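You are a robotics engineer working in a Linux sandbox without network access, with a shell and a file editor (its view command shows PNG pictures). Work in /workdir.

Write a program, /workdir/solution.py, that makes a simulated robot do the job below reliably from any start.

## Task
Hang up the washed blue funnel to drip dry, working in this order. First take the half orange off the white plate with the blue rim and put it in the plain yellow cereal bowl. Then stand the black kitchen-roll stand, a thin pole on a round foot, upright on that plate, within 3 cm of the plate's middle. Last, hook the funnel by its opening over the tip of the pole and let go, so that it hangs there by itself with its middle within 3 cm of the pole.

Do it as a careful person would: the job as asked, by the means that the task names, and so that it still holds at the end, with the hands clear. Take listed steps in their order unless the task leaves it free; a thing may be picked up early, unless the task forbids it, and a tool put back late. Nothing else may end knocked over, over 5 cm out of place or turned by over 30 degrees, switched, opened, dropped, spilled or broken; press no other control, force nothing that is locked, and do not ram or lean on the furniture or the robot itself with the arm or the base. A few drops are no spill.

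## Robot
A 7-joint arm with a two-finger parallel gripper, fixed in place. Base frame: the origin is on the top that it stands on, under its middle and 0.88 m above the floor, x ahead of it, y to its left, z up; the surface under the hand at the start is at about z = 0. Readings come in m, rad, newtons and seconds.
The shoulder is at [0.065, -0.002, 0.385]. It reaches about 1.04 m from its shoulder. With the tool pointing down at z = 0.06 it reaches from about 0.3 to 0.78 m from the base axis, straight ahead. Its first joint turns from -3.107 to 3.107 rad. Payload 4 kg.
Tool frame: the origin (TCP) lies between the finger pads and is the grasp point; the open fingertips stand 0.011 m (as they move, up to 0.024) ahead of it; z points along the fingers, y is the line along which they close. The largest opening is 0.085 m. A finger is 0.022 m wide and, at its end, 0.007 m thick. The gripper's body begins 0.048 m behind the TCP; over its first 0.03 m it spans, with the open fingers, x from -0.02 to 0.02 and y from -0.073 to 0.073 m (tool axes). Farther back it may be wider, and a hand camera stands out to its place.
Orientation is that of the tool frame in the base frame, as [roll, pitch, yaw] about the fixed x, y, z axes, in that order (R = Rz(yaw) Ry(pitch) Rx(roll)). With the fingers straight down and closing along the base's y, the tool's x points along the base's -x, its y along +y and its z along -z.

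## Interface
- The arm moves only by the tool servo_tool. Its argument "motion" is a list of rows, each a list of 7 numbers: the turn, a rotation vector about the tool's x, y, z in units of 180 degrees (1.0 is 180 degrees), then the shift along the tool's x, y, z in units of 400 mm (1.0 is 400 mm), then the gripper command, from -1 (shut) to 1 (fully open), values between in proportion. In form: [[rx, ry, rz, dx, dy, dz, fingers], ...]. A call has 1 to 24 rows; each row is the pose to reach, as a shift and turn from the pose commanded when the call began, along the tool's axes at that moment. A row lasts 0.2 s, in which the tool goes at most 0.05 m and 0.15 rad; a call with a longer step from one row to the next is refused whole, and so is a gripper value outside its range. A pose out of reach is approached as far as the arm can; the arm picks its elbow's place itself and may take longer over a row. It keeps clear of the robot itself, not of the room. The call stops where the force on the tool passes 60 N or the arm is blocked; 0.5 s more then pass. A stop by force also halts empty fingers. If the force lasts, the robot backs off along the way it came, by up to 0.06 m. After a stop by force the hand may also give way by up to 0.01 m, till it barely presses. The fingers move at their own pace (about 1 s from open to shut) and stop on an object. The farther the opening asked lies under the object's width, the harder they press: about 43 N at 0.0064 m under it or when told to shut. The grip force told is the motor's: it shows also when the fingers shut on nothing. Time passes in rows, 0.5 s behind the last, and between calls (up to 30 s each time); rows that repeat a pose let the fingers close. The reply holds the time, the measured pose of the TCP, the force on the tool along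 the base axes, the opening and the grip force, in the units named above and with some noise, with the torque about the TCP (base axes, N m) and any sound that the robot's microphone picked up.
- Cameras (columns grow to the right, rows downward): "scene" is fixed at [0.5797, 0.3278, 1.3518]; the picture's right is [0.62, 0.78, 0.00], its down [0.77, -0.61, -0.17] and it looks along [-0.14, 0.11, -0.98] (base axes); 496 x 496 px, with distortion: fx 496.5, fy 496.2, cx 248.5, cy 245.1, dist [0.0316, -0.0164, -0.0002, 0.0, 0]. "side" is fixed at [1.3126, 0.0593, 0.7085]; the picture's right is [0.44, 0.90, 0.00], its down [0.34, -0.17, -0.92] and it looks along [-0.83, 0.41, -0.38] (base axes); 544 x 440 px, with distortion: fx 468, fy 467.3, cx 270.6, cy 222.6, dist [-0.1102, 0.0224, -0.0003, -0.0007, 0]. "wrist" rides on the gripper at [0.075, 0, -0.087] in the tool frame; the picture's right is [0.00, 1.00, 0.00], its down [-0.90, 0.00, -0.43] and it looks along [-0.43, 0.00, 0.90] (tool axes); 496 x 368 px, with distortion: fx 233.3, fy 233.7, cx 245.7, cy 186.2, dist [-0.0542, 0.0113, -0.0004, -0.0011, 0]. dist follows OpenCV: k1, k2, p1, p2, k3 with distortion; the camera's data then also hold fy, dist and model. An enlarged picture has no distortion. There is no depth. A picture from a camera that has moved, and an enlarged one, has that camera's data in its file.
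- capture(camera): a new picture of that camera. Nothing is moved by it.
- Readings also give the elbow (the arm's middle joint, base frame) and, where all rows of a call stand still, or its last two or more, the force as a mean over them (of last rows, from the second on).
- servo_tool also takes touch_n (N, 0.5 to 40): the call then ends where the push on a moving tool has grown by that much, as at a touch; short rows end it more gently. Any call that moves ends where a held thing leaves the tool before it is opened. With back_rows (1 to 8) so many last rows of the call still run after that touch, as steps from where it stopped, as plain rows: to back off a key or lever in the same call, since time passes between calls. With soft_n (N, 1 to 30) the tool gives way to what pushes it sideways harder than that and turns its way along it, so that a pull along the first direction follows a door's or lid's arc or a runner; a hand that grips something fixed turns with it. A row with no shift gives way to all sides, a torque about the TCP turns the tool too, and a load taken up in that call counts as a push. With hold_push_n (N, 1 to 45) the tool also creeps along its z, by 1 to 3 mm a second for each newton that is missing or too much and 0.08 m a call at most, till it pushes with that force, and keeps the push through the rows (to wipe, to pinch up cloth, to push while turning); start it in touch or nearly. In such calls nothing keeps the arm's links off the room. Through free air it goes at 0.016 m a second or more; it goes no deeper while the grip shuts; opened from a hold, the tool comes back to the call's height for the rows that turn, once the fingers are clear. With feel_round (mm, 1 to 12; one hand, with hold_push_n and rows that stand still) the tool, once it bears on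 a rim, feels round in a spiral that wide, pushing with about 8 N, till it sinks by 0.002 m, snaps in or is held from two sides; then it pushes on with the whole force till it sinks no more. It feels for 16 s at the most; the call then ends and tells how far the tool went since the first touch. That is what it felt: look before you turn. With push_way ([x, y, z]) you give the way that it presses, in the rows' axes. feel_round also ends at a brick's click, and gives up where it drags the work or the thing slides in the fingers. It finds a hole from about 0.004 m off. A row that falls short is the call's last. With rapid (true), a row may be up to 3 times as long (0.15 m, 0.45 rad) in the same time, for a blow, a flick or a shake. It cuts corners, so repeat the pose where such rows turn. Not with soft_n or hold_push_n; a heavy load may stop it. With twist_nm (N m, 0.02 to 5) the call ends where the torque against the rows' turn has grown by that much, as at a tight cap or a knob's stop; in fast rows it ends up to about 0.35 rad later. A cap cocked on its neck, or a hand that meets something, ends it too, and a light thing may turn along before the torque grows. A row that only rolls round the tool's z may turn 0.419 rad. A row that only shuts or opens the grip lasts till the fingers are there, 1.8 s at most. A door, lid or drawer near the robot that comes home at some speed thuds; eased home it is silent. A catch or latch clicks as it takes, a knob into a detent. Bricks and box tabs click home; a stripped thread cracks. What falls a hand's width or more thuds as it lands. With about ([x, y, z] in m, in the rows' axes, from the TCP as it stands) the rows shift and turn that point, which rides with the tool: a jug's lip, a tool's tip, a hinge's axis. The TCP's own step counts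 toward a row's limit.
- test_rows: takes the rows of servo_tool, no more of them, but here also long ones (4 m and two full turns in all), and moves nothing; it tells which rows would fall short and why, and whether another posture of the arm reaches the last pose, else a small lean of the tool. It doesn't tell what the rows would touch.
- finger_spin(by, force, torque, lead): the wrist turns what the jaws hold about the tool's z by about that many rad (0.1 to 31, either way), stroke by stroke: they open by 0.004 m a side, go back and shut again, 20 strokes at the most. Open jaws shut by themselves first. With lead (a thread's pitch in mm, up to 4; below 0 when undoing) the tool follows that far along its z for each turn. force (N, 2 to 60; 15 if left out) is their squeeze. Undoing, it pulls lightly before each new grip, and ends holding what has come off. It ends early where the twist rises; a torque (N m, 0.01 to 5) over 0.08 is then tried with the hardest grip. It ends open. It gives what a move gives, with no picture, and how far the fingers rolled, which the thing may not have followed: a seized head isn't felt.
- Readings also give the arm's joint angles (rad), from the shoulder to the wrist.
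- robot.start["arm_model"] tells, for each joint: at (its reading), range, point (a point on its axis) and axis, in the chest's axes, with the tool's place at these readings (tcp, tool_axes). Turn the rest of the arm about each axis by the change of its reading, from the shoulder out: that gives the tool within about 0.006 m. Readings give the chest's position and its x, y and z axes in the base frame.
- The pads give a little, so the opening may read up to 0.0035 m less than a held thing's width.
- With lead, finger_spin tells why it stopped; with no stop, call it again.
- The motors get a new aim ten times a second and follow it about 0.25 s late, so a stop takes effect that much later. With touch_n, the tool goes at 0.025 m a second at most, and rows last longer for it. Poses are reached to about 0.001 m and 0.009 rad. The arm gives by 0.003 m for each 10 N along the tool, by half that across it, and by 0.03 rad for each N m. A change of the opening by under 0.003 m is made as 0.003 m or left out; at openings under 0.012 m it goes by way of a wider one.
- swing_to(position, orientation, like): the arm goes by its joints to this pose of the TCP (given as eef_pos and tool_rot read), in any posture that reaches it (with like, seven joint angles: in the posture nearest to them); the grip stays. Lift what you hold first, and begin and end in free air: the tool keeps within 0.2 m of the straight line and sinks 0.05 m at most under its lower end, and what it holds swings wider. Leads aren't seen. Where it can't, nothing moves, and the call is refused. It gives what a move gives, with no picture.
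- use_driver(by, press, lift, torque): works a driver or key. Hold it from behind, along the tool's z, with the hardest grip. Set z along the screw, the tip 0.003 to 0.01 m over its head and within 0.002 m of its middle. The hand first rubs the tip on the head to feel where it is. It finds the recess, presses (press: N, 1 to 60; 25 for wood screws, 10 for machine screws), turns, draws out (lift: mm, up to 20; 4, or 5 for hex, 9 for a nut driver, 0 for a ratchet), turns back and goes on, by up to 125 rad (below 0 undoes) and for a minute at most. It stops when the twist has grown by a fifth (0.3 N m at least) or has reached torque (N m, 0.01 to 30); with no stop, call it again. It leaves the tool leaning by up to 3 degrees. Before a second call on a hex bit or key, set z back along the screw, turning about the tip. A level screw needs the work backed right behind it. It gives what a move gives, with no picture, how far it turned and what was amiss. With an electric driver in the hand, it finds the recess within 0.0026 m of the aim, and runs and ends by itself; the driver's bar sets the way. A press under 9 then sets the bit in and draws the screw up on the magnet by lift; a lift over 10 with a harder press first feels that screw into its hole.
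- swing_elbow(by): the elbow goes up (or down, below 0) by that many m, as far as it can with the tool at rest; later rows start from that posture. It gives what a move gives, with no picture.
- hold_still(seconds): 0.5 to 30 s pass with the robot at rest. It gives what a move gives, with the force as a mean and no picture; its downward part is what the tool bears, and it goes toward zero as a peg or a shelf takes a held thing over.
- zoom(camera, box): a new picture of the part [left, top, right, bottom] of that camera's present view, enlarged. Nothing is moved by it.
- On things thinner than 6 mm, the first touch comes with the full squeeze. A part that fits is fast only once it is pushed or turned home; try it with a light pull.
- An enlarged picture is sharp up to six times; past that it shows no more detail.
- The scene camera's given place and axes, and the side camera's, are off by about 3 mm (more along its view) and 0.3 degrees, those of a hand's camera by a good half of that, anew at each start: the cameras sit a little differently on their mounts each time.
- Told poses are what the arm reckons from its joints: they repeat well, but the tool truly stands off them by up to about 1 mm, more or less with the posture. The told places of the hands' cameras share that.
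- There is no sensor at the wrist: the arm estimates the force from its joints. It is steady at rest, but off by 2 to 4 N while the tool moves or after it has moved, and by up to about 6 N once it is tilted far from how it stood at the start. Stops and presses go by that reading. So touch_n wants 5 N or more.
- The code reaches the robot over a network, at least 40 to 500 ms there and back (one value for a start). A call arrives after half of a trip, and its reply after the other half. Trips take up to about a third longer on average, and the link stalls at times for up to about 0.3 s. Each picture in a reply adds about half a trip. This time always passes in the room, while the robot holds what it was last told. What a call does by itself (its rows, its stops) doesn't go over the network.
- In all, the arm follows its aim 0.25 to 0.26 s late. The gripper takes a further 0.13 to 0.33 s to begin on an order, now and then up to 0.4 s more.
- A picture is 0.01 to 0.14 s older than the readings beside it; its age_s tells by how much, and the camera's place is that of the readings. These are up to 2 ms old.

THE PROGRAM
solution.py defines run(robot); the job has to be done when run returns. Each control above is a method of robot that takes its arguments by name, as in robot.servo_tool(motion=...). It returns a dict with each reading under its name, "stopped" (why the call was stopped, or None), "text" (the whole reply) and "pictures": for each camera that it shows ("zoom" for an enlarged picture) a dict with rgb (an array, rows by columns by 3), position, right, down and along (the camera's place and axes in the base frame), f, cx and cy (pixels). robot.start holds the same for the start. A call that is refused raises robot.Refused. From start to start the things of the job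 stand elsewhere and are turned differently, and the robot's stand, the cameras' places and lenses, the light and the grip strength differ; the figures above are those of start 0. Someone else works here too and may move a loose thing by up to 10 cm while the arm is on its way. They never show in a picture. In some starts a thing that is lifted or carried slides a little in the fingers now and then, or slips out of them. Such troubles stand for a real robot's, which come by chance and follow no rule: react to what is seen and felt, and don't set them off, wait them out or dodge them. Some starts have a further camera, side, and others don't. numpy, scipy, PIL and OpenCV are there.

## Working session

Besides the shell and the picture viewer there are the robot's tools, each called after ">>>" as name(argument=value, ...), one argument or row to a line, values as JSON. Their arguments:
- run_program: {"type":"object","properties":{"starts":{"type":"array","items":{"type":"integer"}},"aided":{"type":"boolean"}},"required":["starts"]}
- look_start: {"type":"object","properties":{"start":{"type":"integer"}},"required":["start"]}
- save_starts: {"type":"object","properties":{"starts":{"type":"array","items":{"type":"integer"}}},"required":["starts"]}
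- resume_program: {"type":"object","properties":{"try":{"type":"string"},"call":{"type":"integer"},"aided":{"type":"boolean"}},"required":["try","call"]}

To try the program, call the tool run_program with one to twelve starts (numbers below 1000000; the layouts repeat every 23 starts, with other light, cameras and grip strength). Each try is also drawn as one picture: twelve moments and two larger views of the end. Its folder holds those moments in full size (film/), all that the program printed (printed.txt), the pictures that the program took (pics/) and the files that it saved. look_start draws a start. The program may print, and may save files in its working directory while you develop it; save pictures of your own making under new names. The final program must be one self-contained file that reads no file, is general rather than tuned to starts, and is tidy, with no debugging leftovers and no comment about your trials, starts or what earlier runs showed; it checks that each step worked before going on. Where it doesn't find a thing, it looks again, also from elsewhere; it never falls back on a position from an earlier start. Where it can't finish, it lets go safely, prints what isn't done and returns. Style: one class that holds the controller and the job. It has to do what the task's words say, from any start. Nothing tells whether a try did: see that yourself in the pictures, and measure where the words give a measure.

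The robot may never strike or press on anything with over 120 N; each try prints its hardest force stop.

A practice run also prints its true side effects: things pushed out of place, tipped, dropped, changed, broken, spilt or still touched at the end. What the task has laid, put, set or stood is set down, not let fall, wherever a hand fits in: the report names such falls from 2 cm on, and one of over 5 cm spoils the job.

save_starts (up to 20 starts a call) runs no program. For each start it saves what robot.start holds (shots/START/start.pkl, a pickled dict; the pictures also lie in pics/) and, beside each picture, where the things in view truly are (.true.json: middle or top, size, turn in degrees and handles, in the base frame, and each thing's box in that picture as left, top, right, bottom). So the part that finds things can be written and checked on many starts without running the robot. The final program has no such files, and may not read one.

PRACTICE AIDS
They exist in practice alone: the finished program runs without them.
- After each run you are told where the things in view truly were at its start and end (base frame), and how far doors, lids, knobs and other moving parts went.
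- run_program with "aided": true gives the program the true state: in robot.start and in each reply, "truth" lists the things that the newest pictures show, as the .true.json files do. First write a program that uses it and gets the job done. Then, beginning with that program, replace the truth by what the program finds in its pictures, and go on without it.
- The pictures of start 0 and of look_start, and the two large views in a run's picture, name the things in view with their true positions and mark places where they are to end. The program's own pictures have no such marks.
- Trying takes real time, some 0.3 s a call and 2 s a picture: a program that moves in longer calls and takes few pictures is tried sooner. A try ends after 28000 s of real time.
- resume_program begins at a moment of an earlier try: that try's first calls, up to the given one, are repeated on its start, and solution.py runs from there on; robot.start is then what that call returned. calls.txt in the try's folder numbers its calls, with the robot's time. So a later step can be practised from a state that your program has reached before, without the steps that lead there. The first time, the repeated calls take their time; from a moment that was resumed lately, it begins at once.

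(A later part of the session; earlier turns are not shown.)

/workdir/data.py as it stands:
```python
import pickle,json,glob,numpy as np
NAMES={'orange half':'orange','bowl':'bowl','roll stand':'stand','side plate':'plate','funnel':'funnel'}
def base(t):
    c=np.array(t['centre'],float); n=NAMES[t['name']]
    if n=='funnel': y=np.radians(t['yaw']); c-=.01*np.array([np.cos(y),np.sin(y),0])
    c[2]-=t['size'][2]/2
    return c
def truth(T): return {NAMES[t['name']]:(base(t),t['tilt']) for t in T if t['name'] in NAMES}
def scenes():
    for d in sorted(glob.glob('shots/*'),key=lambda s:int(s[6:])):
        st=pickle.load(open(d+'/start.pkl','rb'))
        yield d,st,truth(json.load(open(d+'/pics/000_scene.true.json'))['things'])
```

```bash
cd /workdir && cat src/50_handle.py src/60_job.py; cat debug.txt
```

```text
    # ---------------------------------------------------------------- keeping track of the things

    def notice(self, view, name, need=0.4):
        """Look for a thing in a picture, first where it belongs and where it was, and tell whether it is there."""
        pose = None
        if name == "orange" and "bowl" in self.known:
            pose = self.spot_in_bowl(view)
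        if name == "funnel" and "stand" in self.known:
            pose = self.spot_on_pole(view, need)
        if name in self.known:
            pose = pose or self.spot(view, name, self.known[name][0], 0.14, need)
        pose = pose or self.spot(view, name, self.shoulder, 1.15, 0.8)
        if pose:
            self.known[name] = pose
        return pose is not None

    def has_moved(self, view, name, limit):
        """Tell whether a thing is more than the limit from where it was, or not in sight."""
        before = self.known[name][0]
        return not self.notice(view, name) or self.apart(self.known[name][0], before) > limit

    def search(self, *names):
        """Look for things with the hand's camera and the fixed one, from one lookout after another."""
        places = [self.known[name][0] for name in (*names, *SHAPES) if name in self.known]
        ahead = self.outward(places[0]) if places else np.array([1.0, 0.0, 0.0])
        for bearing, reach, height in ((0.0, 0.45, 0.48), (0.0, 0.7, CRUISE), (0.0, 0.35, CRUISE), (0.6, 0.45, 0.48),
                                       (-0.6, 0.45, 0.48), (-1.2, 0.45, 0.48)):
            position = self.at(self.shoulder + reach * Rotation.from_rotvec(bearing * UP).apply(ahead), height)
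            self.travel(position, self.facing(position, reach - 0.1))
            for camera in ("wrist", "scene"):
                view = self.look(camera)
                names = [name for name in names if not self.notice(view, name, 0.6)]
                if not names:
                    return
        raise LookupError(f"the {names[0]} is not to be found where the hand could take it")

    def survey(self):
        """Find all the things, and map the counter."""
        scene = self.prepare(self.state["pictures"]["scene"], "scene")
        found = [name for name in SHAPES if self.notice(scene, name, 0.8)]
        self.go_to_lookout(np.mean([self.known[name][0] for name in found] or [(1.0, 0.0, 0.0)], axis=0))
        views = [self.look("scene"), self.look()]
        for view, name in itertools.product(views, SHAPES):
            self.notice(view, name, 0.8)
        missing = [name for name in SHAPES if name not in self.known]
        if missing:
            self.search(*missing)
            views += [self.look("scene"), self.look()]
        self.map_counter(views)

    def holding(self):
        return self.held is not None and self.state["grip_width"] > GRIP_WIDTH[self.held][0]

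    def load_pose(self):
        position, turn = self.tool_pose()
        return position + turn @ self.in_hand[0], turn @ self.in_hand[1]

    def underside(self):
        """The load's place, at the height of its lowest point."""
        return self.at(self.load_pose()[0], np.vstack(self.pieces(self.held, self.load_pose()))[:, 2].min())

    def check_load(self):
        """Measure how the load sits in the fingers. Gives the picture, with the load masked out."""
        view, name = self.look(), self.held
        (position, turn), (base, axis) = self.tool_pose(), self.load_pose()
        best, found = 0.0, None
        for slide, tilt in itertools.product((0.0, 0.015, 0.035), (0.0, -0.08, 0.08, -0.16, 0.16)):
            swing = Rotation.from_rotvec(tilt * turn[:, 1]).as_matrix()
            start = (position + swing @ (base - position - slide * UP), swing @ axis)
            pose = self.fit([view], name, start, GRIP_SLACK[name], turn, position)
            merit = self.agreement(view, name, pose, 0.4)
            if merit > best:
                best, found = merit, pose
            if best > 0.8:
                break
        if best < 0.45:
            raise RuntimeError(f"the {name} does not sit in the fingers as it should")
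        self.in_hand = (turn.T @ (found[0] - position), turn.T @ found[1])
        self.known[name] = found
        self.hide(view, name, found)
        return view

    # ---------------------------------------------------------------- handling

    def pick(self, name):
        """Close in on a thing, looking again at each stage, and grip it."""
        if name == "stand" and self.funnel_hangs():
            self.pick("funnel")
            self.set_aside()
        for _ in range(6):
            position, turn = self.grip_pose(name)
            self.travel(position + HOVER * UP, turn)
            before = self.known[name][0]
            if not self.notice(self.look(), name):
                self.search(name)
            elif self.apart(self.known[name][0], before) < 0.008 and self.get_round(name):
                break
        else:
            raise RuntimeError(f"the hand did not get round the {name}")
        self.fingers(0.0)
        least, most = GRIP_WIDTH[name]
        if not least < self.state["grip_width"] < most:
            raise RuntimeError(f"the fingers missed the {name}")
        (position, turn), (base, axis) = self.tool_pose(), self.known[name]
        self.held, self.in_hand = name, (turn.T @ (base - position), turn.T @ axis)
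        self.check_load()
        self.as_gripped = self.in_hand

    def get_round(self, name):
        """Lower the open hand round a thing by feel. If the thing is not between the fingers then, draw back."""
        position, turn = self.grip_pose(name)
        self.move((position + (HOVER - 0.02) * UP, turn))
        if self.move((position, turn), guarded=True):
            self.rise(0.005)
        deep = self.tool_pose()[0][2] - self.known[name][0][2] < GRIP_HEIGHT[name] + 0.01
        if deep and not self.has_moved(self.look(), name, 0.005):
            return True
        self.move((position + HOVER * UP, turn))
        return False

    def carry(self, place, hop, press_on=0.0):
        """Bring the load's underside over a place, as low as the way allows, in hops with a look after each.

        A load that has slid in the fingers ends this, unless less than press_on of the way is left.
        """
        start = self.underside()
        room = self.room(np.linspace(start, place, 30)[None])[0]
        cluttered = room.min() < min(0.7 * FOOTPRINT[self.held], room[0] - 0.005, room[-1] - 0.005)
        for height in np.maximum((place[2], 0.09, 0.15, CLUTTER, 0.34), CLUTTER if cluttered else place[2]):
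            way = self.sweep(self.hold_pose(self.at(start, height)), self.hold_pose(self.at(place, height)))
            if self.clearance(way) >= 0:
                break
        else:
            raise RuntimeError(f"the {self.held}'s way is barred")
        for _ in range(30):
            here = self.underside()
            left = self.apart(here, place)
            if left >= press_on and np.linalg.norm(self.in_hand[0] - self.as_gripped[0]) > GRIP_SLIDE[self.held]:
                raise RuntimeError(f"the {self.held} has slid in the fingers")
            if here[2] < height - 0.008:
                target = here
            elif left > 0.005:
                target = here + (place - here) * min(1.0, hop / left)
            else:
                return
            self.move(self.hold_pose(self.at(target, height)), pace=0.02)
            self.check_load()
        raise RuntimeError(f"the {self.held} did not get to its place")

    def set_down(self, place):
        """Lower the load by feel till it rests with its underside at this place, let go and draw up."""
        position, turn = self.hold_pose(place, self.tool_pose()[1])
        if not self.move((position - 0.015 * UP, turn), guarded=True):
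            raise RuntimeError(f"the {self.held} did not come to rest")
        self.let_go(FULL_OPENING)
        self.rise(HOVER)

    def let_go(self, opening):
        self.known[self.held] = self.load_pose()
        self.fallen.discard(self.held)
        self.held = None
        self.fingers(opening)

    def set_aside(self, balls=None):
        """Stand the load on a near bare place that is clear of the balls."""
        name = self.held
        self.known[name] = self.load_pose()
        place = self.parking(name, balls)
        if place is None:
            raise RuntimeError(f"there is no room to set the {name} aside")
        self.carry(self.at(place, max(self.underside()[2], SKIM)), 0.05, np.inf if balls is None else 0.06)
        self.set_down(place)
        if not self.notice(self.look(), name):
            self.search(name)

    def free_hand(self):
        """Set down what is still held, on a bare place or else where it is, and draw the open hand up."""
        self.state = self.robot.hold_still(seconds=1.0)
        for put_away in (self.set_aside, lambda: self.set_down(self.at(self.underside(), 0.0))):
            with contextlib.suppress(RuntimeError):
                if self.holding():
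                    put_away()
        lost, self.held = self.held, None
        if lost:
            self.fallen.add(lost)
            self.known[lost] = (self.at(self.load_pose()[0], 0.0), UP)
        if self.opening < FULL_OPENING:
            self.fingers(FULL_OPENING)
            with contextlib.suppress(RuntimeError):
                self.rise(HOVER)
        return lost

    # ---------------------------------------------------------------- the job

    def clear_the_way(self):
        """Set aside the stand or the funnel where the arm would meet it on its way to the bowl."""
        grip, vantage, end = self.grip_pose("orange"), self.bowl_vantage(), self.end_of_lane()
        level = self.downward(end)
        needed = np.vstack([self.sweep(self.overhead(*grip), grip),
                            self.sweep(vantage, *self.way_into_bowl((GRIP_HEIGHT["orange"] * UP, -UP)))])
        wanted = np.vstack([needed, self.sweep(grip, (end + 0.02 * UP, level), (self.at(end, 0.18), level), vantage)])
        for name, margin in (("stand", 0.01), ("funnel", 0.002)):
            balls = needed if self.parking(name, wanted) is None else wanted
            if self.clearance(balls, [name], margin) < 0:
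                self.pick(name)
                self.set_aside(balls)

    def put_orange_in_bowl(self):
        self.clear_the_way()
        self.pick("orange")
        self.carry(self.end_of_lane(), 0.1)
        for _ in range(5):
            (position, turn), vantage = self.tool_pose(), self.bowl_vantage()
            route = (self.within_reach(self.at(position, max(position[2], vantage[0][2])), turn), vantage)
            if self.clearance(self.sweep(*route)) < 0:
                self.travel(*vantage)
            else:
                self.move(*route)
            if self.has_moved(self.check_load(), "bowl", 0.03):
                continue
            *entry, release = self.way_into_bowl(self.in_hand)
            if self.clearance(self.sweep(vantage, *entry, release), ["stand", "funnel"], 0.0) < -0.005:
                raise RuntimeError("the way into the bowl is barred")
            self.move(*entry, pace=0.035)
            self.move(release, guarded=True)
            if self.tool_pose()[0][2] < release[0][2] + 0.012 and not self.has_moved(self.check_load(), "bowl", 0.012):
                break
        else:
            raise RuntimeError("the hand did not get into the bowl")
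        self.let_go(BOWL_OPENING)
        position, turn = release
        self.move((position + 0.06 * UP, turn), pace=0.015)
        self.opening = FULL_OPENING
        self.move((self.at(position - 0.04 * self.outward(position), 0.17), turn))
        view = self.look()
        if not (self.notice(view, "bowl") and self.notice(view, "orange")):
            self.search("bowl", "orange")

    def put_stand_on_plate(self):
        self.pick("stand")
        self.notice(self.look("scene"), "plate", 0.8)
        for _ in range(4):
            self.carry(self.at(self.known["plate"][0], SKIM), 0.04, 0.1)
            if not self.has_moved(self.check_load(), "plate", 0.004):
                break
        else:
            raise RuntimeError("the plate is not under the stand")
        self.set_down(self.at(self.known["plate"][0], PLATE_FLOOR))
        view = self.look()
        if not (self.notice(view, "plate") and self.notice(view, "stand")):
            self.search("plate", "stand")

    def hang_funnel(self):
        self.pick("funnel")
        stand = self.known["stand"][0]
        away = self.outward(stand) if self.funnel_hangs() else self.at(self.underside() - stand, 0.0)
        beside = stand + 0.2 * away / np.linalg.norm(away)
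        self.carry(self.at(beside, SKIM), 0.15)
        # With the hand turned crosswise its camera sees the stand past the funnel.
        crosswise = Rotation.from_rotvec(-np.pi / 2 * UP).as_matrix() @ self.facing(beside, 0.0)
        self.move(self.hold_pose(beside + (self.height("stand") + 0.025) * UP, crosswise))
        if not self.notice(self.check_load(), "stand") or not self.stand_is_on_plate():
            raise RuntimeError("the stand is not where it was set")
        base, axis = self.known["stand"]
        tip = base + self.height("stand") * axis
        self.move(*(self.hold_pose(self.at(place, tip[2] + 0.025), crosswise) for place in (beside, tip, tip)),
                  self.hold_pose(tip - (FUNNEL_SEAT - 0.025) * UP, crosswise), pace=0.03)
        self.set_down(tip - FUNNEL_SEAT * UP)
        self.inspect()

    def inspect(self):
        """Draw the hand well clear and look at all that was done."""
        stand = self.known["stand"][0]
        position = self.at(stand + 0.15 * self.outward(stand), 0.5)
        self.travel(position, self.facing(position, 0.0))
        view = self.look()
        if self.notice(view, "funnel") and self.funnel_hangs():
            self.hide(view, "funnel", self.known["funnel"])
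            self.notice(view, "plate")
            self.notice(view, "stand")
        else:
            self.search("plate", "stand", "funnel")
        view = self.look("scene")
        if self.notice(view, "bowl", 0.8):
            self.notice(view, "orange", 0.8)

    def orange_is_in_bowl(self):
        return self.apart(self.known["orange"][0], self.known["bowl"][0]) < 0.04

    def stand_is_on_plate(self):
        base, axis = self.known["stand"]
        return self.apart(base, self.known["plate"][0]) < 0.02 and axis[2] > 0.995

    def funnel_hangs(self):
        base, axis = self.known["funnel"]
        return base[2] > 0.2 and self.apart(base + 0.06 * axis, self.known["stand"][0]) < 0.02

    def steps_left(self):
        """The steps that are not done by what was last seen, in their order, each with the words for that."""
        steps = [(self.orange_is_in_bowl, self.put_orange_in_bowl, "the half orange is not in the bowl"),
                 (lambda: self.stand_is_on_plate() and "stand" not in self.fallen, self.put_stand_on_plate,
                  "the stand is not set upright on the plate"),
                 (lambda: self.funnel_hangs() and "funnel" not in self.fallen, self.hang_funnel,
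                  "the funnel is not hung on the pole")]
        return [(step, words) for done, step, words in steps if len(self.known) < len(SHAPES) or not done()]

    def work(self):
        troubles = (RuntimeError, self.robot.Refused)
        try:
            self.survey()
            for _ in range(3 + SETBACKS):
                if not self.steps_left():
                    break
                try:
                    self.steps_left()[0][0]()
                except troubles as trouble:
                    print(f"Setback: {trouble}.")
                    lost = self.free_hand()
                    if lost:
                        self.search(lost)
        except (LookupError, *troubles) as trouble:
            print(f"Giving up: {trouble}.")
            self.free_hand()
        if "orange" in self.fallen and self.orange_is_in_bowl():
            print("The half orange fell into the bowl; it was not set down.")
        left = [words for _, words in self.steps_left()]
        print(f"Not done: {'; '.join(left)}." if left else "Done.")


def run(robot):
    FunnelJob(robot).work()


import pickle, traceback, functools, time as _time
_F = open('trace.txt', 'w')
def _fmt(v):
    if isinstance(v, np.ndarray): return str(v.round(4)) if v.size <= 3 else ('z' + str(v[:, 2].round(2)) if v.shape == (3, 3) else 'arr')
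    if isinstance(v, (tuple, list)): return '(' + ','.join(_fmt(x) for x in v) + ')'
    if isinstance(v, dict): return 'view' if 'rgb' in v else str({k: _fmt(x) for k, x in v.items()})
    if isinstance(v, float): return '%.4f' % v
    return str(v)
_depth = [0]
def _wrap(name):
    f = getattr(FunnelJob, name)
    def g(self, *a, **k):
        lead = name in ('pick', 'carry', 'set_down', 'free_hand', 'set_aside', 'inspect', 'search', 'clear_the_way', 'put_orange_in_bowl', 'put_stand_on_plate', 'hang_funnel')
        if lead: print(' ' * _depth[0] + '>', name, _fmt(a), file=_F, flush=True)
        _depth[0] += 1
        try: r = f(self, *a, **k)
        except Exception as e:
            print(' ' * _depth[0] + '!', name, _fmt(a), repr(e), file=_F, flush=True); raise
        finally: _depth[0] -= 1
        if not lead:
            x = ''
            if name in ('move', 'fingers'): x = '%s w %s F %s' % (self.state['eef_pos'], self.state['grip_width'], self.state['contact_force'])
            if name == 'notice': x = _fmt(self.known.get(a[1]))
            if name == 'check_load': x = _fmt(self.in_hand) + ' slide %.4f ' % (np.linalg.norm(self.in_hand[0]-self.as_gripped[0]) if self.as_gripped else 0) + _fmt(self.load_pose())
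            print(' ' * _depth[0] + '#%d t%.1f' % (len(self.robot.log), self.state['time']), name, _fmt(a[-1:] if name == 'move' else a), k or '', '->', _fmt(r), x, file=_F, flush=True)
        return r
    setattr(FunnelJob, name, g)
for _n in 'pick carry set_down free_hand set_aside inspect search clear_the_way put_orange_in_bowl put_stand_on_plate hang_funnel move fingers notice check_load parking'.split(): _wrap(_n)
class _Rec:
    def __init__(s, r): s.r = r; s.start = r.start; s.Refused = r.Refused; s.log = []
    def __getattr__(s, n):
        def g(**k):
            v = getattr(s.r, n)(**k); s.log.append((n, k, v))
            if v.get('stopped') and 'as was asked' not in v['stopped']: print('STOP', v['eef_pos'], v['grip_width'], v['stopped'], v.get('heard'), file=_F, flush=True)
            for t in v.get('truth', []) if n == 'capture' else []:
                if t['name'] in ('orange half', 'bowl', 'roll stand', 'side plate', 'funnel'): print('      true', t['name'], t['centre'], t.get('tilt'), file=_F)
            return v
        return g
_run = run
def run(robot):
    rec = _Rec(robot)
    try: _run(rec)
    except Exception: print(traceback.format_exc()[-700:])
    finally: pickle.dump((robot.start, rec.log), open('log.pkl', 'wb'))
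```

>>> run_program(
  starts=[2,11,13,15,16,17],
  aided=true,
)

```text
start 2: the program ran to its end; ended at 144 s after 115 calls; force stops 0; side effects: orange half was let fall 3 cm into its place; picture: runs/010_start2/film.png
truly, at the start (base frame, m): orange half middle [0.29, -0.02, 0.025], turned 180.0 degrees; bowl middle [1.034, -0.021, 0.031], turned 179.0 degrees; roll stand middle [0.508, 0.056, 0.15], turned 29.0 degrees; side plate middle [0.29, -0.02, 0.008], turned 180.0 degrees; funnel middle [0.75, -0.04, 0.063], turned 180.0 degrees
truly, at the end (base frame, m): orange half middle [1.024, -0.019, 0.023], turned -7.0 degrees; bowl middle [1.034, -0.021, 0.031], turned 179.0 degrees; roll stand middle [0.29, -0.02, 0.158], turned 14.0 degrees; side plate middle [0.29, -0.02, 0.008], turned 180.0 degrees; funnel middle [0.288, -0.011, 0.306], turned 98.0 degrees
truly, parts that move: moka pot lid turns from 0 (shut) to 105 (open) degrees: -0 at the start, -0 to -0 on the way, -0 at the end; kettle lid turns from 0 (shut) to 82 (open) degrees: -0 at the start, -0 to -0 on the way, -0 at the end; kitchen scale tare button slides from 0 (shut) to 2 (open) mm: -0 at the start, -0 to -0 on the way, -0 at the end; microwave power dial turns from 0 (shut) to 270 (open) degrees: 270 at the start, 270 to 270 on the way, 270 at the end; microwave timer dial turns from 0 (shut) to 300 (open) degrees: -0 at the start, -0 to -0 on the way, -0 at the end
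Done.

start 11: the program ran to its end; ended at 147 s after 111 calls; force stops 0; side effects: none; picture: runs/010_start11/film.png
truly, at the start (base frame, m): orange half middle [0.219, 0.191, 0.025], turned -135.0 degrees; bowl middle [0.625, 0.693, 0.031], turned -2.0 degrees; roll stand middle [0.317, 0.357, 0.15], turned 154.0 degrees; side plate middle [0.219, 0.191, 0.008], turned -135.0 degrees; funnel middle [0.559, 0.502, 0.063], turned -135.0 degrees
truly, at the end (base frame, m): orange half middle [0.625, 0.694, 0.026], turned -142.0 degrees; bowl middle [0.625, 0.693, 0.031], turned -2.0 degrees; roll stand middle [0.219, 0.191, 0.159], turned 151.0 degrees; side plate middle [0.219, 0.191, 0.008], turned -135.0 degrees; funnel middle [0.212, 0.198, 0.306], turned 140.0 degrees
truly, parts that move: moka pot lid turns from 0 (shut) to 105 (open) degrees: -0 at the start, -0 to -0 on the way, -0 at the end; kitchen scale tare button slides from 0 (shut) to 2 (open) mm: -0 at the start, -0 to -0 on the way, -0 at the end; kettle lid turns from 0 (shut) to 82 (open) degrees: -0 at the start, -0 to -0 on the way, -0 at the end; microwave timer dial turns from 0 (shut) to 300 (open) degrees: -0 at the start, -0 to -0 on the way, -0 at the end; microwave power dial turns from 0 (shut) to 270 (open) degrees: 270 at the start, 270 to 270 on the way, 270 at the end
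Done.

start 13: the program ran to its end; ended at 146 s after 113 calls; force stops 0; side effects: none; picture: runs/010_start13/film.png
truly, at the start (base frame, m): orange half middle [0.219, 0.191, 0.025], turned -135.0 degrees; bowl middle [0.728, 0.665, 0.031], turned 150.0 degrees; roll stand middle [0.351, 0.342, 0.15], turned -7.0 degrees; side plate middle [0.219, 0.191, 0.008], turned -135.0 degrees; funnel middle [0.559, 0.502, 0.063], turned -135.0 degrees
truly, at the end (base frame, m): orange half middle [0.729, 0.666, 0.026], turned -141.0 degrees; bowl middle [0.728, 0.665, 0.031], turned 150.0 degrees; roll stand middle [0.219, 0.191, 0.159], turned -6.0 degrees; side plate middle [0.219, 0.191, 0.008], turned -135.0 degrees; funnel middle [0.213, 0.199, 0.306], turned 129.0 degrees
truly, parts that move: moka pot lid turns from 0 (shut) to 105 (open) degrees: -0 at the start, -0 to -0 on the way, -0 at the end; kitchen scale tare button slides from 0 (shut) to 2 (open) mm: -0 at the start, -0 to -0 on the way, -0 at the end; kettle lid turns from 0 (shut) to 82 (open) degrees: -0 at the start, -0 to -0 on the way, -0 at the end; coffee mill crank turns from 0 (shut) to 360 (open) degrees: 0 at the start, 0 to 0 on the way, 0 at the end; microwave power dial turns from 0 (shut) to 270 (open) degrees: 270 at the start, 270 to 270 on the way, 270 at the end; microwave timer dial turns from 0 (shut) to 300 (open) degrees: -0 at the start, -0 to -0 on the way, -0 at the end
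Done.

start 15: the program ran to its end; ended at 68 s after 38 calls; force stops 0; side effects: roll stand tipped; roll stand on the floor; roll stand was dropped, not set down; picture: runs/010_start15/film.png
truly, at the start (base frame, m): orange half middle [0.219, 0.191, 0.025], turned -135.0 degrees; bowl middle [0.751, 0.686, 0.031], turned -44.0 degrees; roll stand middle [0.333, 0.402, 0.15], turned -86.0 degrees; side plate middle [0.219, 0.191, 0.008], turned -135.0 degrees; funnel middle [0.559, 0.502, 0.063], turned -135.0 degrees
truly, at the end (base frame, m): orange half middle [0.219, 0.191, 0.025], turned -135.0 degrees; bowl middle [0.751, 0.686, 0.031], turned -44.0 degrees; roll stand middle [0.107, 0.33, -0.847], turned -19.0 degrees; side plate middle [0.219, 0.191, 0.008], turned -135.0 degrees; funnel middle [0.559, 0.502, 0.063], turned -135.0 degrees
truly, parts that move: moka pot lid turns from 0 (shut) to 105 (open) degrees: -0 at the start, -0 to -0 on the way, -0 at the end
Setback: the stand did not come to rest.
Giving up: a move fell short.
Not done: the half orange is not in the bowl; the stand is not set upright on the plate; the funnel is not hung on the pole.

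start 16: the program ran to its end; ended at 160 s after 109 calls; force stops 0; side effects: none; picture: runs/010_start16/film.png
truly, at the start (base frame, m): orange half middle [0.219, 0.191, 0.025], turned -135.0 degrees; bowl middle [0.732, 0.685, 0.031], turned -174.0 degrees; roll stand middle [0.477, 0.37, 0.15], turned -117.0 degrees; side plate middle [0.219, 0.191, 0.008], turned -135.0 degrees; funnel middle [0.559, 0.502, 0.063], turned -135.0 degrees
truly, at the end (base frame, m): orange half middle [0.733, 0.686, 0.026], turned -148.0 degrees; bowl middle [0.732, 0.685, 0.031], turned -174.0 degrees; roll stand middle [0.219, 0.191, 0.159], turned -108.0 degrees; side plate middle [0.219, 0.191, 0.008], turned -135.0 degrees; funnel middle [0.213, 0.198, 0.305], turned 133.0 degrees
truly, parts that move: moka pot lid turns from 0 (shut) to 105 (open) degrees: -0 at the start, -0 to -0 on the way, -0 at the end; coffee mill crank turns from 0 (shut) to 360 (open) degrees: 0 at the start, 0 to 0 on the way, 0 at the end; kitchen scale tare button slides from 0 (shut) to 2 (open) mm: -0 at the start, -0 to -0 on the way, -0 at the end; microwave power dial turns from 0 (shut) to 270 (open) degrees: 270 at the start, 270 to 270 on the way, 270 at the end; microwave timer dial turns from 0 (shut) to 300 (open) degrees: -0 at the start, -0 to -0 on the way, -0 at the end; kettle lid turns from 0 (shut) to 82 (open) degrees: -0 at the start, -0 to -0 on the way, -0 at the end
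Done.

start 17: the program ran to its end; ended at 169 s after 126 calls; force stops 0; side effects: none; picture: runs/010_start17/film.png
truly, at the start (base frame, m): orange half middle [0.219, 0.191, 0.025], turned -135.0 degrees; bowl middle [0.707, 0.728, 0.031], turned -26.0 degrees; roll stand middle [0.374, 0.421, 0.15], turned 129.0 degrees; side plate middle [0.219, 0.191, 0.008], turned -135.0 degrees; funnel middle [0.559, 0.502, 0.063], turned -135.0 degrees
truly, at the end (base frame, m): orange half middle [0.696, 0.714, 0.023], turned 60.0 degrees; bowl middle [0.707, 0.728, 0.031], turned -26.0 degrees; roll stand middle [0.219, 0.191, 0.159], turned 129.0 degrees; side plate middle [0.219, 0.191, 0.008], turned -135.0 degrees; funnel middle [0.212, 0.197, 0.306], turned 137.0 degrees
truly, parts that move: moka pot lid turns from 0 (shut) to 105 (open) degrees: -0 at the start, -0 to -0 on the way, -0 at the end; kettle lid turns from 0 (shut) to 82 (open) degrees: -0 at the start, -0 to -0 on the way, -0 at the end; kitchen scale tare button slides from 0 (shut) to 2 (open) mm: -0 at the start, -0 to -0 on the way, -0 at the end; microwave power dial turns from 0 (shut) to 270 (open) degrees: 270 at the start, 270 to 270 on the way, 270 at the end; microwave timer dial turns from 0 (shut) to 300 (open) degrees: -0 at the start, -0 to -0 on the way, -0 at the end
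Setback: the stand has slid in the fingers.
Done.
```

```bash
cd /workdir && cat runs/010_start15/trace.txt | cut -c1-220
```

```text
#0 t0.0 notice (view,plate,0.8000)  -> True ([0.2189 0.1907 0.    ],[0. 0. 1.])
#0 t0.0 notice (view,bowl,0.8000)  -> True ([0.7519 0.6848 0.    ],[0. 0. 1.])
#0 t0.0 notice (view,orange,0.8000)  -> True ([0.2187 0.1907 0.0075],[0. 0. 1.])
#0 t0.0 notice (view,funnel,0.8000)  -> True ([0.5663 0.5087 0.    ],[0. 0. 1.])
#0 t0.0 notice (view,stand,0.8000)  -> True ([0.333  0.4018 0.    ],[0. 0. 1.])
#2 t10.5 fingers (0.0850)  -> None [0.3417, 0.3119, 0.4796] w 0.0851 F [-0.6, -0.8, 1.0]
      true orange half [0.219, 0.191, 0.025] 0
      true bowl [0.751, 0.686, 0.031] 0
      true roll stand [0.333, 0.402, 0.15] 0
      true side plate [0.219, 0.191, 0.008] 0
      true funnel [0.559, 0.502, 0.063] 0
      true orange half [0.219, 0.191, 0.025] 0
      true bowl [0.751, 0.686, 0.031] 0
      true roll stand [0.333, 0.402, 0.15] 0
      true side plate [0.219, 0.191, 0.008] 0
      true funnel [0.559, 0.502, 0.063] 0
#4 t10.5 notice (view,plate,0.8000)  -> False ([0.2189 0.1907 0.    ],[0. 0. 1.])
#4 t10.5 notice (view,bowl,0.8000)  -> True ([0.7521 0.6846 0.    ],[0. 0. 1.])
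#4 t10.5 notice (view,orange,0.8000)  -> False ([0.2187 0.1907 0.0075],[0. 0. 1.])
#4 t10.5 notice (view,funnel,0.8000)  -> True ([0.5661 0.5086 0.    ],[0. 0. 1.])
#4 t10.5 notice (view,stand,0.8000)  -> False ([0.333  0.4018 0.    ],[0. 0. 1.])
#4 t10.5 notice (view,plate,0.8000)  -> True ([0.2177 0.1906 0.    ],[0. 0. 1.])
#4 t10.5 notice (view,bowl,0.8000)  -> False ([0.7521 0.6846 0.    ],[0. 0. 1.])
#4 t10.5 notice (view,orange,0.8000)  -> True ([0.2183 0.191  0.0075],[0. 0. 1.])
#4 t10.5 notice (view,funnel,0.8000)  -> True ([0.5658 0.5067 0.    ],[0. 0. 1.])
#4 t10.5 notice (view,stand,0.8000)  -> True ([0.3332 0.4011 0.    ],[0. 0. 1.])
> put_orange_in_bowl ()
 > clear_the_way ()
  #4 t10.5 parking (stand,arr)  -> [0.2232 0.5111 0.    ] 
  > pick (stand)
   #5 t14.9 move (([0.3332 0.4011 0.354 ],z[ 0.  0. -1.]))  -> False [0.3332, 0.4008, 0.3535] w 0.0851 F [1.1, -1.7, 1.2]
      true orange half [0.219, 0.191, 0.025] 0
      true bowl [0.751, 0.686, 0.031] 0
      true roll stand [0.333, 0.402, 0.15] 0
      true side plate [0.219, 0.191, 0.008] 0
      true funnel [0.559, 0.502, 0.063] 0
   #6 t14.9 notice (view,stand)  -> True ([0.3331 0.4013 0.    ],[0. 0. 1.])
   #7 t16.1 move (([0.3331 0.4013 0.334 ],z[ 0.  0. -1.]))  -> False [0.3334, 0.401, 0.335] w 0.0851 F [-0.4, -0.2, 0.7]
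   #8 t19.8 move (([0.3331 0.4013 0.264 ],z[ 0.  0. -1.])) {'guarded': True} -> False [0.3324, 0.4015, 0.264] w 0.0851 F [0.6, -0.6, 1.9]
      true orange half [0.219, 0.191, 0.025] 0
      true bowl [0.751, 0.686, 0.031] 0
      true roll stand [0.333, 0.402, 0.15] 0
      true side plate [0.219, 0.191, 0.008] 0
      true funnel [0.559, 0.502, 0.063] 0
   #9 t19.8 notice (view,stand)  -> True ([0.3328 0.4012 0.    ],[0. 0. 1.])
   #10 t22.3 fingers (0.0000)  -> None [0.3323, 0.4016, 0.2641] w 0.0216 F [0.1, -0.7, 1.2]
      true orange half [0.219, 0.191, 0.025] 0
      true bowl [0.751, 0.686, 0.031] 0
      true roll stand [0.332, 0.403, 0.15] 0
      true side plate [0.219, 0.191, 0.008] 0
      true funnel [0.559, 0.502, 0.063] 0
   #11 t22.3 check_load ()  -> view ([0.0008 0.0015 0.2665],[-0.0072 -0.0047 -1.    ]) slide 0.0000 ([ 0.3321  0.4014 -0.0024],[-0.0011 -0.0031  1.    ])
  > set_aside (arr)
   #11 t22.3 parking (stand,arr)  -> [0.2221 0.5114 0.    ] 
   > carry ([0.2221 0.5114 0.026 ],0.0500,0.0600)
    #12 t26.0 move (([0.3326 0.4024 0.4865],z[-0.01 -0.   -1.  ])) {'pace': 0.02} -> False [0.3326, 0.4015, 0.4865] w 0.0216 F [0.9, -0.8, -3.5]
      true orange half [0.219, 0.191, 0.025] 0
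      true bowl [0.751, 0.686, 0.031] 0
      true roll stand [0.332, 0.403, 0.372] 0
      true side plate [0.219, 0.191, 0.008] 0
      true funnel [0.559, 0.502, 0.063] 0
    #13 t26.0 check_load ()  -> view ([0.001  0.0008 0.2676],[-0.0099 -0.0043 -0.9999]) slide 0.0013 ([0.3316 0.4017 0.2189],[-8.0e-04 -5.4e-03  1.0e+00])
    #14 t27.5 move (([0.2974 0.4384 0.4876],z[-0.01 -0.01 -1.  ])) {'pace': 0.02} -> False [0.2971, 0.4388, 0.4874] w 0.0216 F [0.9, 0.1, -2.0]
      true orange half [0.219, 0.191, 0.025] 0
      true bowl [0.751, 0.686, 0.031] 0
      true roll stand [0.297, 0.439, 0.373] 0
      true side plate [0.219, 0.191, 0.008] 0
      true funnel [0.559, 0.502, 0.063] 0
    #15 t27.5 check_load ()  -> view ([0.0012 0.0011 0.2672],[-0.0121 -0.0038 -0.9999]) slide 0.0008 ([0.2974 0.4379 0.2202],[-0.0044 -0.0035  1.    ])
    #16 t29.1 move (([0.2623 0.4747 0.4872],z[-0.01 -0.01 -1.  ])) {'pace': 0.02} -> False [0.2631, 0.4749, 0.4871] w 0.0216 F [-0.3, -0.3, -1.9]
      true orange half [0.219, 0.191, 0.025] 0
      true bowl [0.751, 0.686, 0.031] 0
      true roll stand [0.263, 0.475, 0.373] 0
      true side plate [0.219, 0.191, 0.008] 0
      true funnel [0.559, 0.502, 0.063] 0
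    #17 t29.1 check_load ()  -> view ([0.0014 0.0013 0.2671],[-0.0129 -0.0048 -0.9999]) slide 0.0008 ([0.2625 0.4726 0.22  ],[-7.0e-04  1.5e-03  1.0e+00])
    #18 t30.6 move (([0.2271 0.5092 0.4871],z[-0.01 -0.01 -1.  ])) {'pace': 0.02} -> False [0.2266, 0.509, 0.4866] w 0.0216 F [0.1, -0.5, -1.8]
      true orange half [0.219, 0.191, 0.025] 0
      true bowl [0.751, 0.686, 0.031] 0
      true roll stand [0.225, 0.51, 0.373] 1
      true side plate [0.219, 0.191, 0.008] 0
      true funnel [0.559, 0.502, 0.063] 0
    #19 t30.6 check_load ()  -> view ([0.0014 0.001  0.2665],[-0.0121 -0.004  -0.9999]) slide 0.0008 ([0.2243 0.5079 0.2201],[ 0.0062 -0.0021  1.    ])
   > set_down ([0.2221 0.5114 0.    ])
    #20 t41.0 move (([0.2227 0.5131 0.2515],z[-0.01 -0.01 -1.  ])) {'guarded': True} -> False [0.2235, 0.5129, 0.2515] w 0.0216 F [-0.4, -0.4, -1.4]
    ! set_down ([0.2221 0.5114 0.    ]) RuntimeError('the stand did not come to rest')
   ! set_aside (arr) RuntimeError('the stand did not come to rest')
  ! clear_the_way () RuntimeError('the stand did not come to rest')
 ! put_orange_in_bowl () RuntimeError('the stand did not come to rest')
> free_hand ()
 > set_aside ()
  #21 t42.5 parking (stand,None)  -> [0.2246 0.5108 0.    ] 
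  > carry ([0.2246 0.5108 0.026 ],0.0500,inf)
   #22 t43.9 move (([0.2252 0.5125 0.2925],z[-0.01 -0.01 -1.  ])) {'pace': 0.02} -> False [0.2253, 0.5124, 0.2927] w 0.0216 F [1.1, 0.0, -2.5]
      true orange half [0.219, 0.191, 0.025] 0
      true bowl [0.751, 0.686, 0.031] 0
      true roll stand [0.225, 0.513, 0.179] 0
      true side plate [0.219, 0.191, 0.008] 0
      true funnel [0.559, 0.502, 0.063] 0
   #23 t43.9 check_load ()  -> view ([0.0021 0.0007 0.2665],[-0.017  -0.0045 -0.9998]) slide 0.0015 ([0.2259 0.5105 0.0262],[-0.0067 -0.001   1.    ])
  > set_down ([0.2246 0.5108 0.    ])
   #24 t46.5 move (([0.2258 0.513  0.2515],z[-0.01 -0.01 -1.  ])) {'guarded': True} -> False [0.2259, 0.5127, 0.2512] w 0.0216 F [-0.3, -0.7, -2.0]
   ! set_down ([0.2246 0.5108 0.    ]) RuntimeError('the stand did not come to rest')
  ! set_aside () RuntimeError('the stand did not come to rest')
 > set_down ([0.2243 0.511  0.    ])
  #25 t47.5 move (([0.2254 0.5131 0.2515],z[-0.01 -0.01 -1.  ])) {'guarded': True} -> False [0.2252, 0.5134, 0.2515] w 0.0216 F [-0.5, -0.9, -2.2]
  ! set_down ([0.2243 0.511  0.    ]) RuntimeError('the stand did not come to rest')
 #26 t49.5 fingers (0.0850)  -> None [0.2256, 0.513, 0.2518] w 0.0851 F [-0.3, -0.4, 1.4]
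 #27 t51.3 move (([0.2256 0.513  0.3418],z[-0.01 -0.01 -1.  ])) {'pace': 0.02} -> False [0.2252, 0.5136, 0.3416] w 0.0851 F [0.3, -0.4, -0.2]
> search (stand)
 #28 t53.1 move (([0.197  0.4285 0.48  ],z[ 0.1   0.33 -0.94]))  -> False [0.1972, 0.4284, 0.4802] w 0.0851 F [0.9, -0.7, -0.3]
      true orange half [0.219, 0.191, 0.025] 0
      true bowl [0.751, 0.686, 0.031] 0
      true roll stand [0.107, 0.33, -0.847] 99
      true side plate [0.219, 0.191, 0.008] 0
      true funnel [0.559, 0.502, 0.063] 0
 #29 t53.1 notice (view,stand,0.6000)  -> False ([0.2237 0.5122 0.    ],[0. 0. 1.])
      true orange half [0.219, 0.191, 0.025] 0
      true bowl [0.751, 0.686, 0.031] 0
      true roll stand [0.107, 0.33, -0.847] 99
      true side plate [0.219, 0.191, 0.008] 0
      true funnel [0.559, 0.502, 0.063] 0
 #30 t53.1 notice (view,stand,0.6000)  -> False ([0.2237 0.5122 0.    ],[0. 0. 1.])
 #31 t56.2 move (([0.2732 0.6666 0.42  ],z[ 0.17  0.54 -0.83]))  -> False [0.2729, 0.6674, 0.4193] w 0.0851 F [0.0, 0.7, 1.2]
      true orange half [0.219, 0.191, 0.025] 0
      true bowl [0.751, 0.686, 0.031] 0
      true roll stand [0.107, 0.33, -0.847] 99
      true side plate [0.219, 0.191, 0.008] 0
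      true funnel [0.559, 0.502, 0.063] 0
 #32 t56.2 notice (view,stand,0.6000)  -> False ([0.2237 0.5122 0.    ],[0. 0. 1.])
      true orange half [0.219, 0.191, 0.025] 0
      true bowl [0.751, 0.686, 0.031] 0
      true roll stand [0.107, 0.33, -0.847] 99
      true side plate [0.219, 0.191, 0.008] 0
      true funnel [0.559, 0.502, 0.063] 0
 #33 t56.2 notice (view,stand,0.6000)  -> False ([0.2237 0.5122 0.    ],[0. 0. 1.])
 #34 t59.9 move (([0.1665 0.3332 0.42  ],z[ 0.08  0.24 -0.97]))  -> False [0.1649, 0.3326, 0.4194] w 0.0851 F [1.6, 0.0, 0.5]
      true orange half [0.219, 0.191, 0.025] 0
      true bowl [0.751, 0.686, 0.031] 0
      true roll stand [0.107, 0.33, -0.847] 99
      true side plate [0.219, 0.191, 0.008] 0
      true funnel [0.559, 0.502, 0.063] 0
 #35 t59.9 notice (view,stand,0.6000)  -> False ([0.2237 0.5122 0.    ],[0. 0. 1.])
      true orange half [0.219, 0.191, 0.025] 0
      true bowl [0.751, 0.686, 0.031] 0
      true roll stand [0.107, 0.33, -0.847] 99
      true side plate [0.219, 0.191, 0.008] 0
      true funnel [0.559, 0.502, 0.063] 0
 #36 t59.9 notice (view,stand,0.6000)  -> False ([0.2237 0.5122 0.    ],[0. 0. 1.])
  ! move (([-0.069   0.4311  0.48  ],z[-0.1   0.33 -0.94])) RuntimeError('a move fell short')
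 ! search (stand) RuntimeError('a move fell short')
> free_hand ()
```

View /workdir/runs/010_start15/film.png

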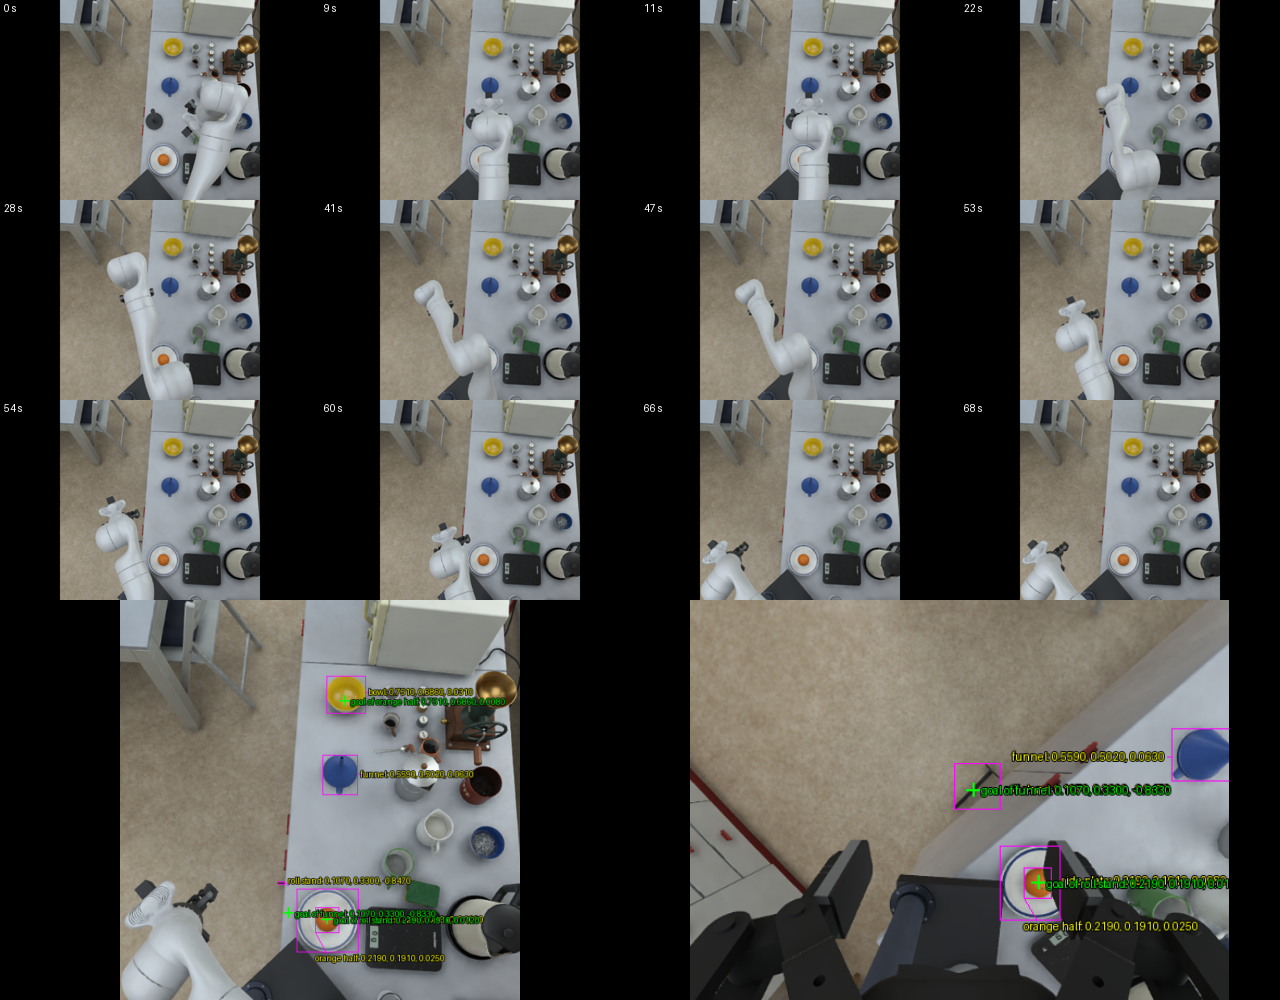

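```bash
cd /workdir && cat replay.py t14.py t13.py
```

```text
import pickle,numpy as np,job
class End(BaseException): pass
class Fake:
    class Refused(Exception): pass
    def __init__(s,d,upto=10**9): s.start,s.log=pickle.load(open(d+'/log.pkl','rb')); s.i=0; s.upto=upto
    def __getattr__(s,n):
        def g(**k):
            if s.i>=min(len(s.log),s.upto) or s.log[s.i][0]!=n: raise End
            s.i+=1; return s.log[s.i-1][2]
        return g
def view(d,i):
    """job and the view of call number i (1-based)"""
    f=Fake(d); J=job.FunnelJob(f)
    for n,k,v in f.log[:i]:
        if 'eef_pos' in v: J.state=v
    cam=f.log[i-1][1]['camera']
    return J,J.prepare(f.log[i-1][2]['pictures'][cam],cam)
import sys,cv2; from replay import *; from job import *; from mont import mont
ims=[]
for d in sys.argv[1:]:
    J=job.FunnelJob(Fake(d)); J.survey()
    _,vs=view(d,3); _,vw=view(d,4)
    for v in (vs,vw):
        _,rgb,_=J.plan_view(v,v['rgb'],J.map_corner+.7,.7,0.,CELL); im=(rgb*255).astype(np.uint8)[:350,:350]; m=J.map_room[:350,:350]>0; im[m]=im[m]*[.6,1,.6]
        ims.append(cv2.resize(im[75:275,75:275],None,fx=2,fy=2,interpolation=0))
cv2.imwrite('tmp/a.png',mont(ims,4)[...,::-1])
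from data import *; import job,time,cv2,sys; from job import *
class R: pass
for d,st,T in list(scenes())[:23]:
    r=R(); r.start=st; J=job.FunnelJob(r)
    vs=J.prepare(r.start['pictures']['scene'],'scene')
    for n in SHAPES: J.notice(vs,n,.8)
    J.map_counter([vs])
    for n in SHAPES: J.known[n]=(T[n][0],UP)
    b=J.known['bowl'][0]; u=J.outward(b); v=np.cross(UP,u); out=[]
    def aside(balls):
        n=out[-1]; p=J.parking(n,balls); out.append(None if p is None else ('lat %.3f d %.2f room %.3f'%((p-J.shoulder)@v,(p-J.shoulder)@u,J.room(p[None,None])[0,0]),len(balls)))
        if p is not None: J.known[n]=(p,UP)
    J.pick=out.append; J.set_aside=aside; t0=time.time()
    J.clear_the_way(); t=time.time()-t0
    W=J.way_into_bowl((GRIP_HEIGHT["orange"] * UP, -UP))
    print(d[6:],out,'end %.2f'%J.apart(J.end_of_lane(),J.shoulder),'f %.3f'%J.clearance(J.sweep(J.bowl_vantage(),*W),['funnel'],0),[(round((p-b)@u*1000),round(p[2]*1000)) for p,_ in W],'%.1fs'%t)
```

```bash
cd /workdir && python3 t14.py runs/010_start15 runs/010_start2 runs/010_start11 runs/010_start17
```

```text
(no output)
```

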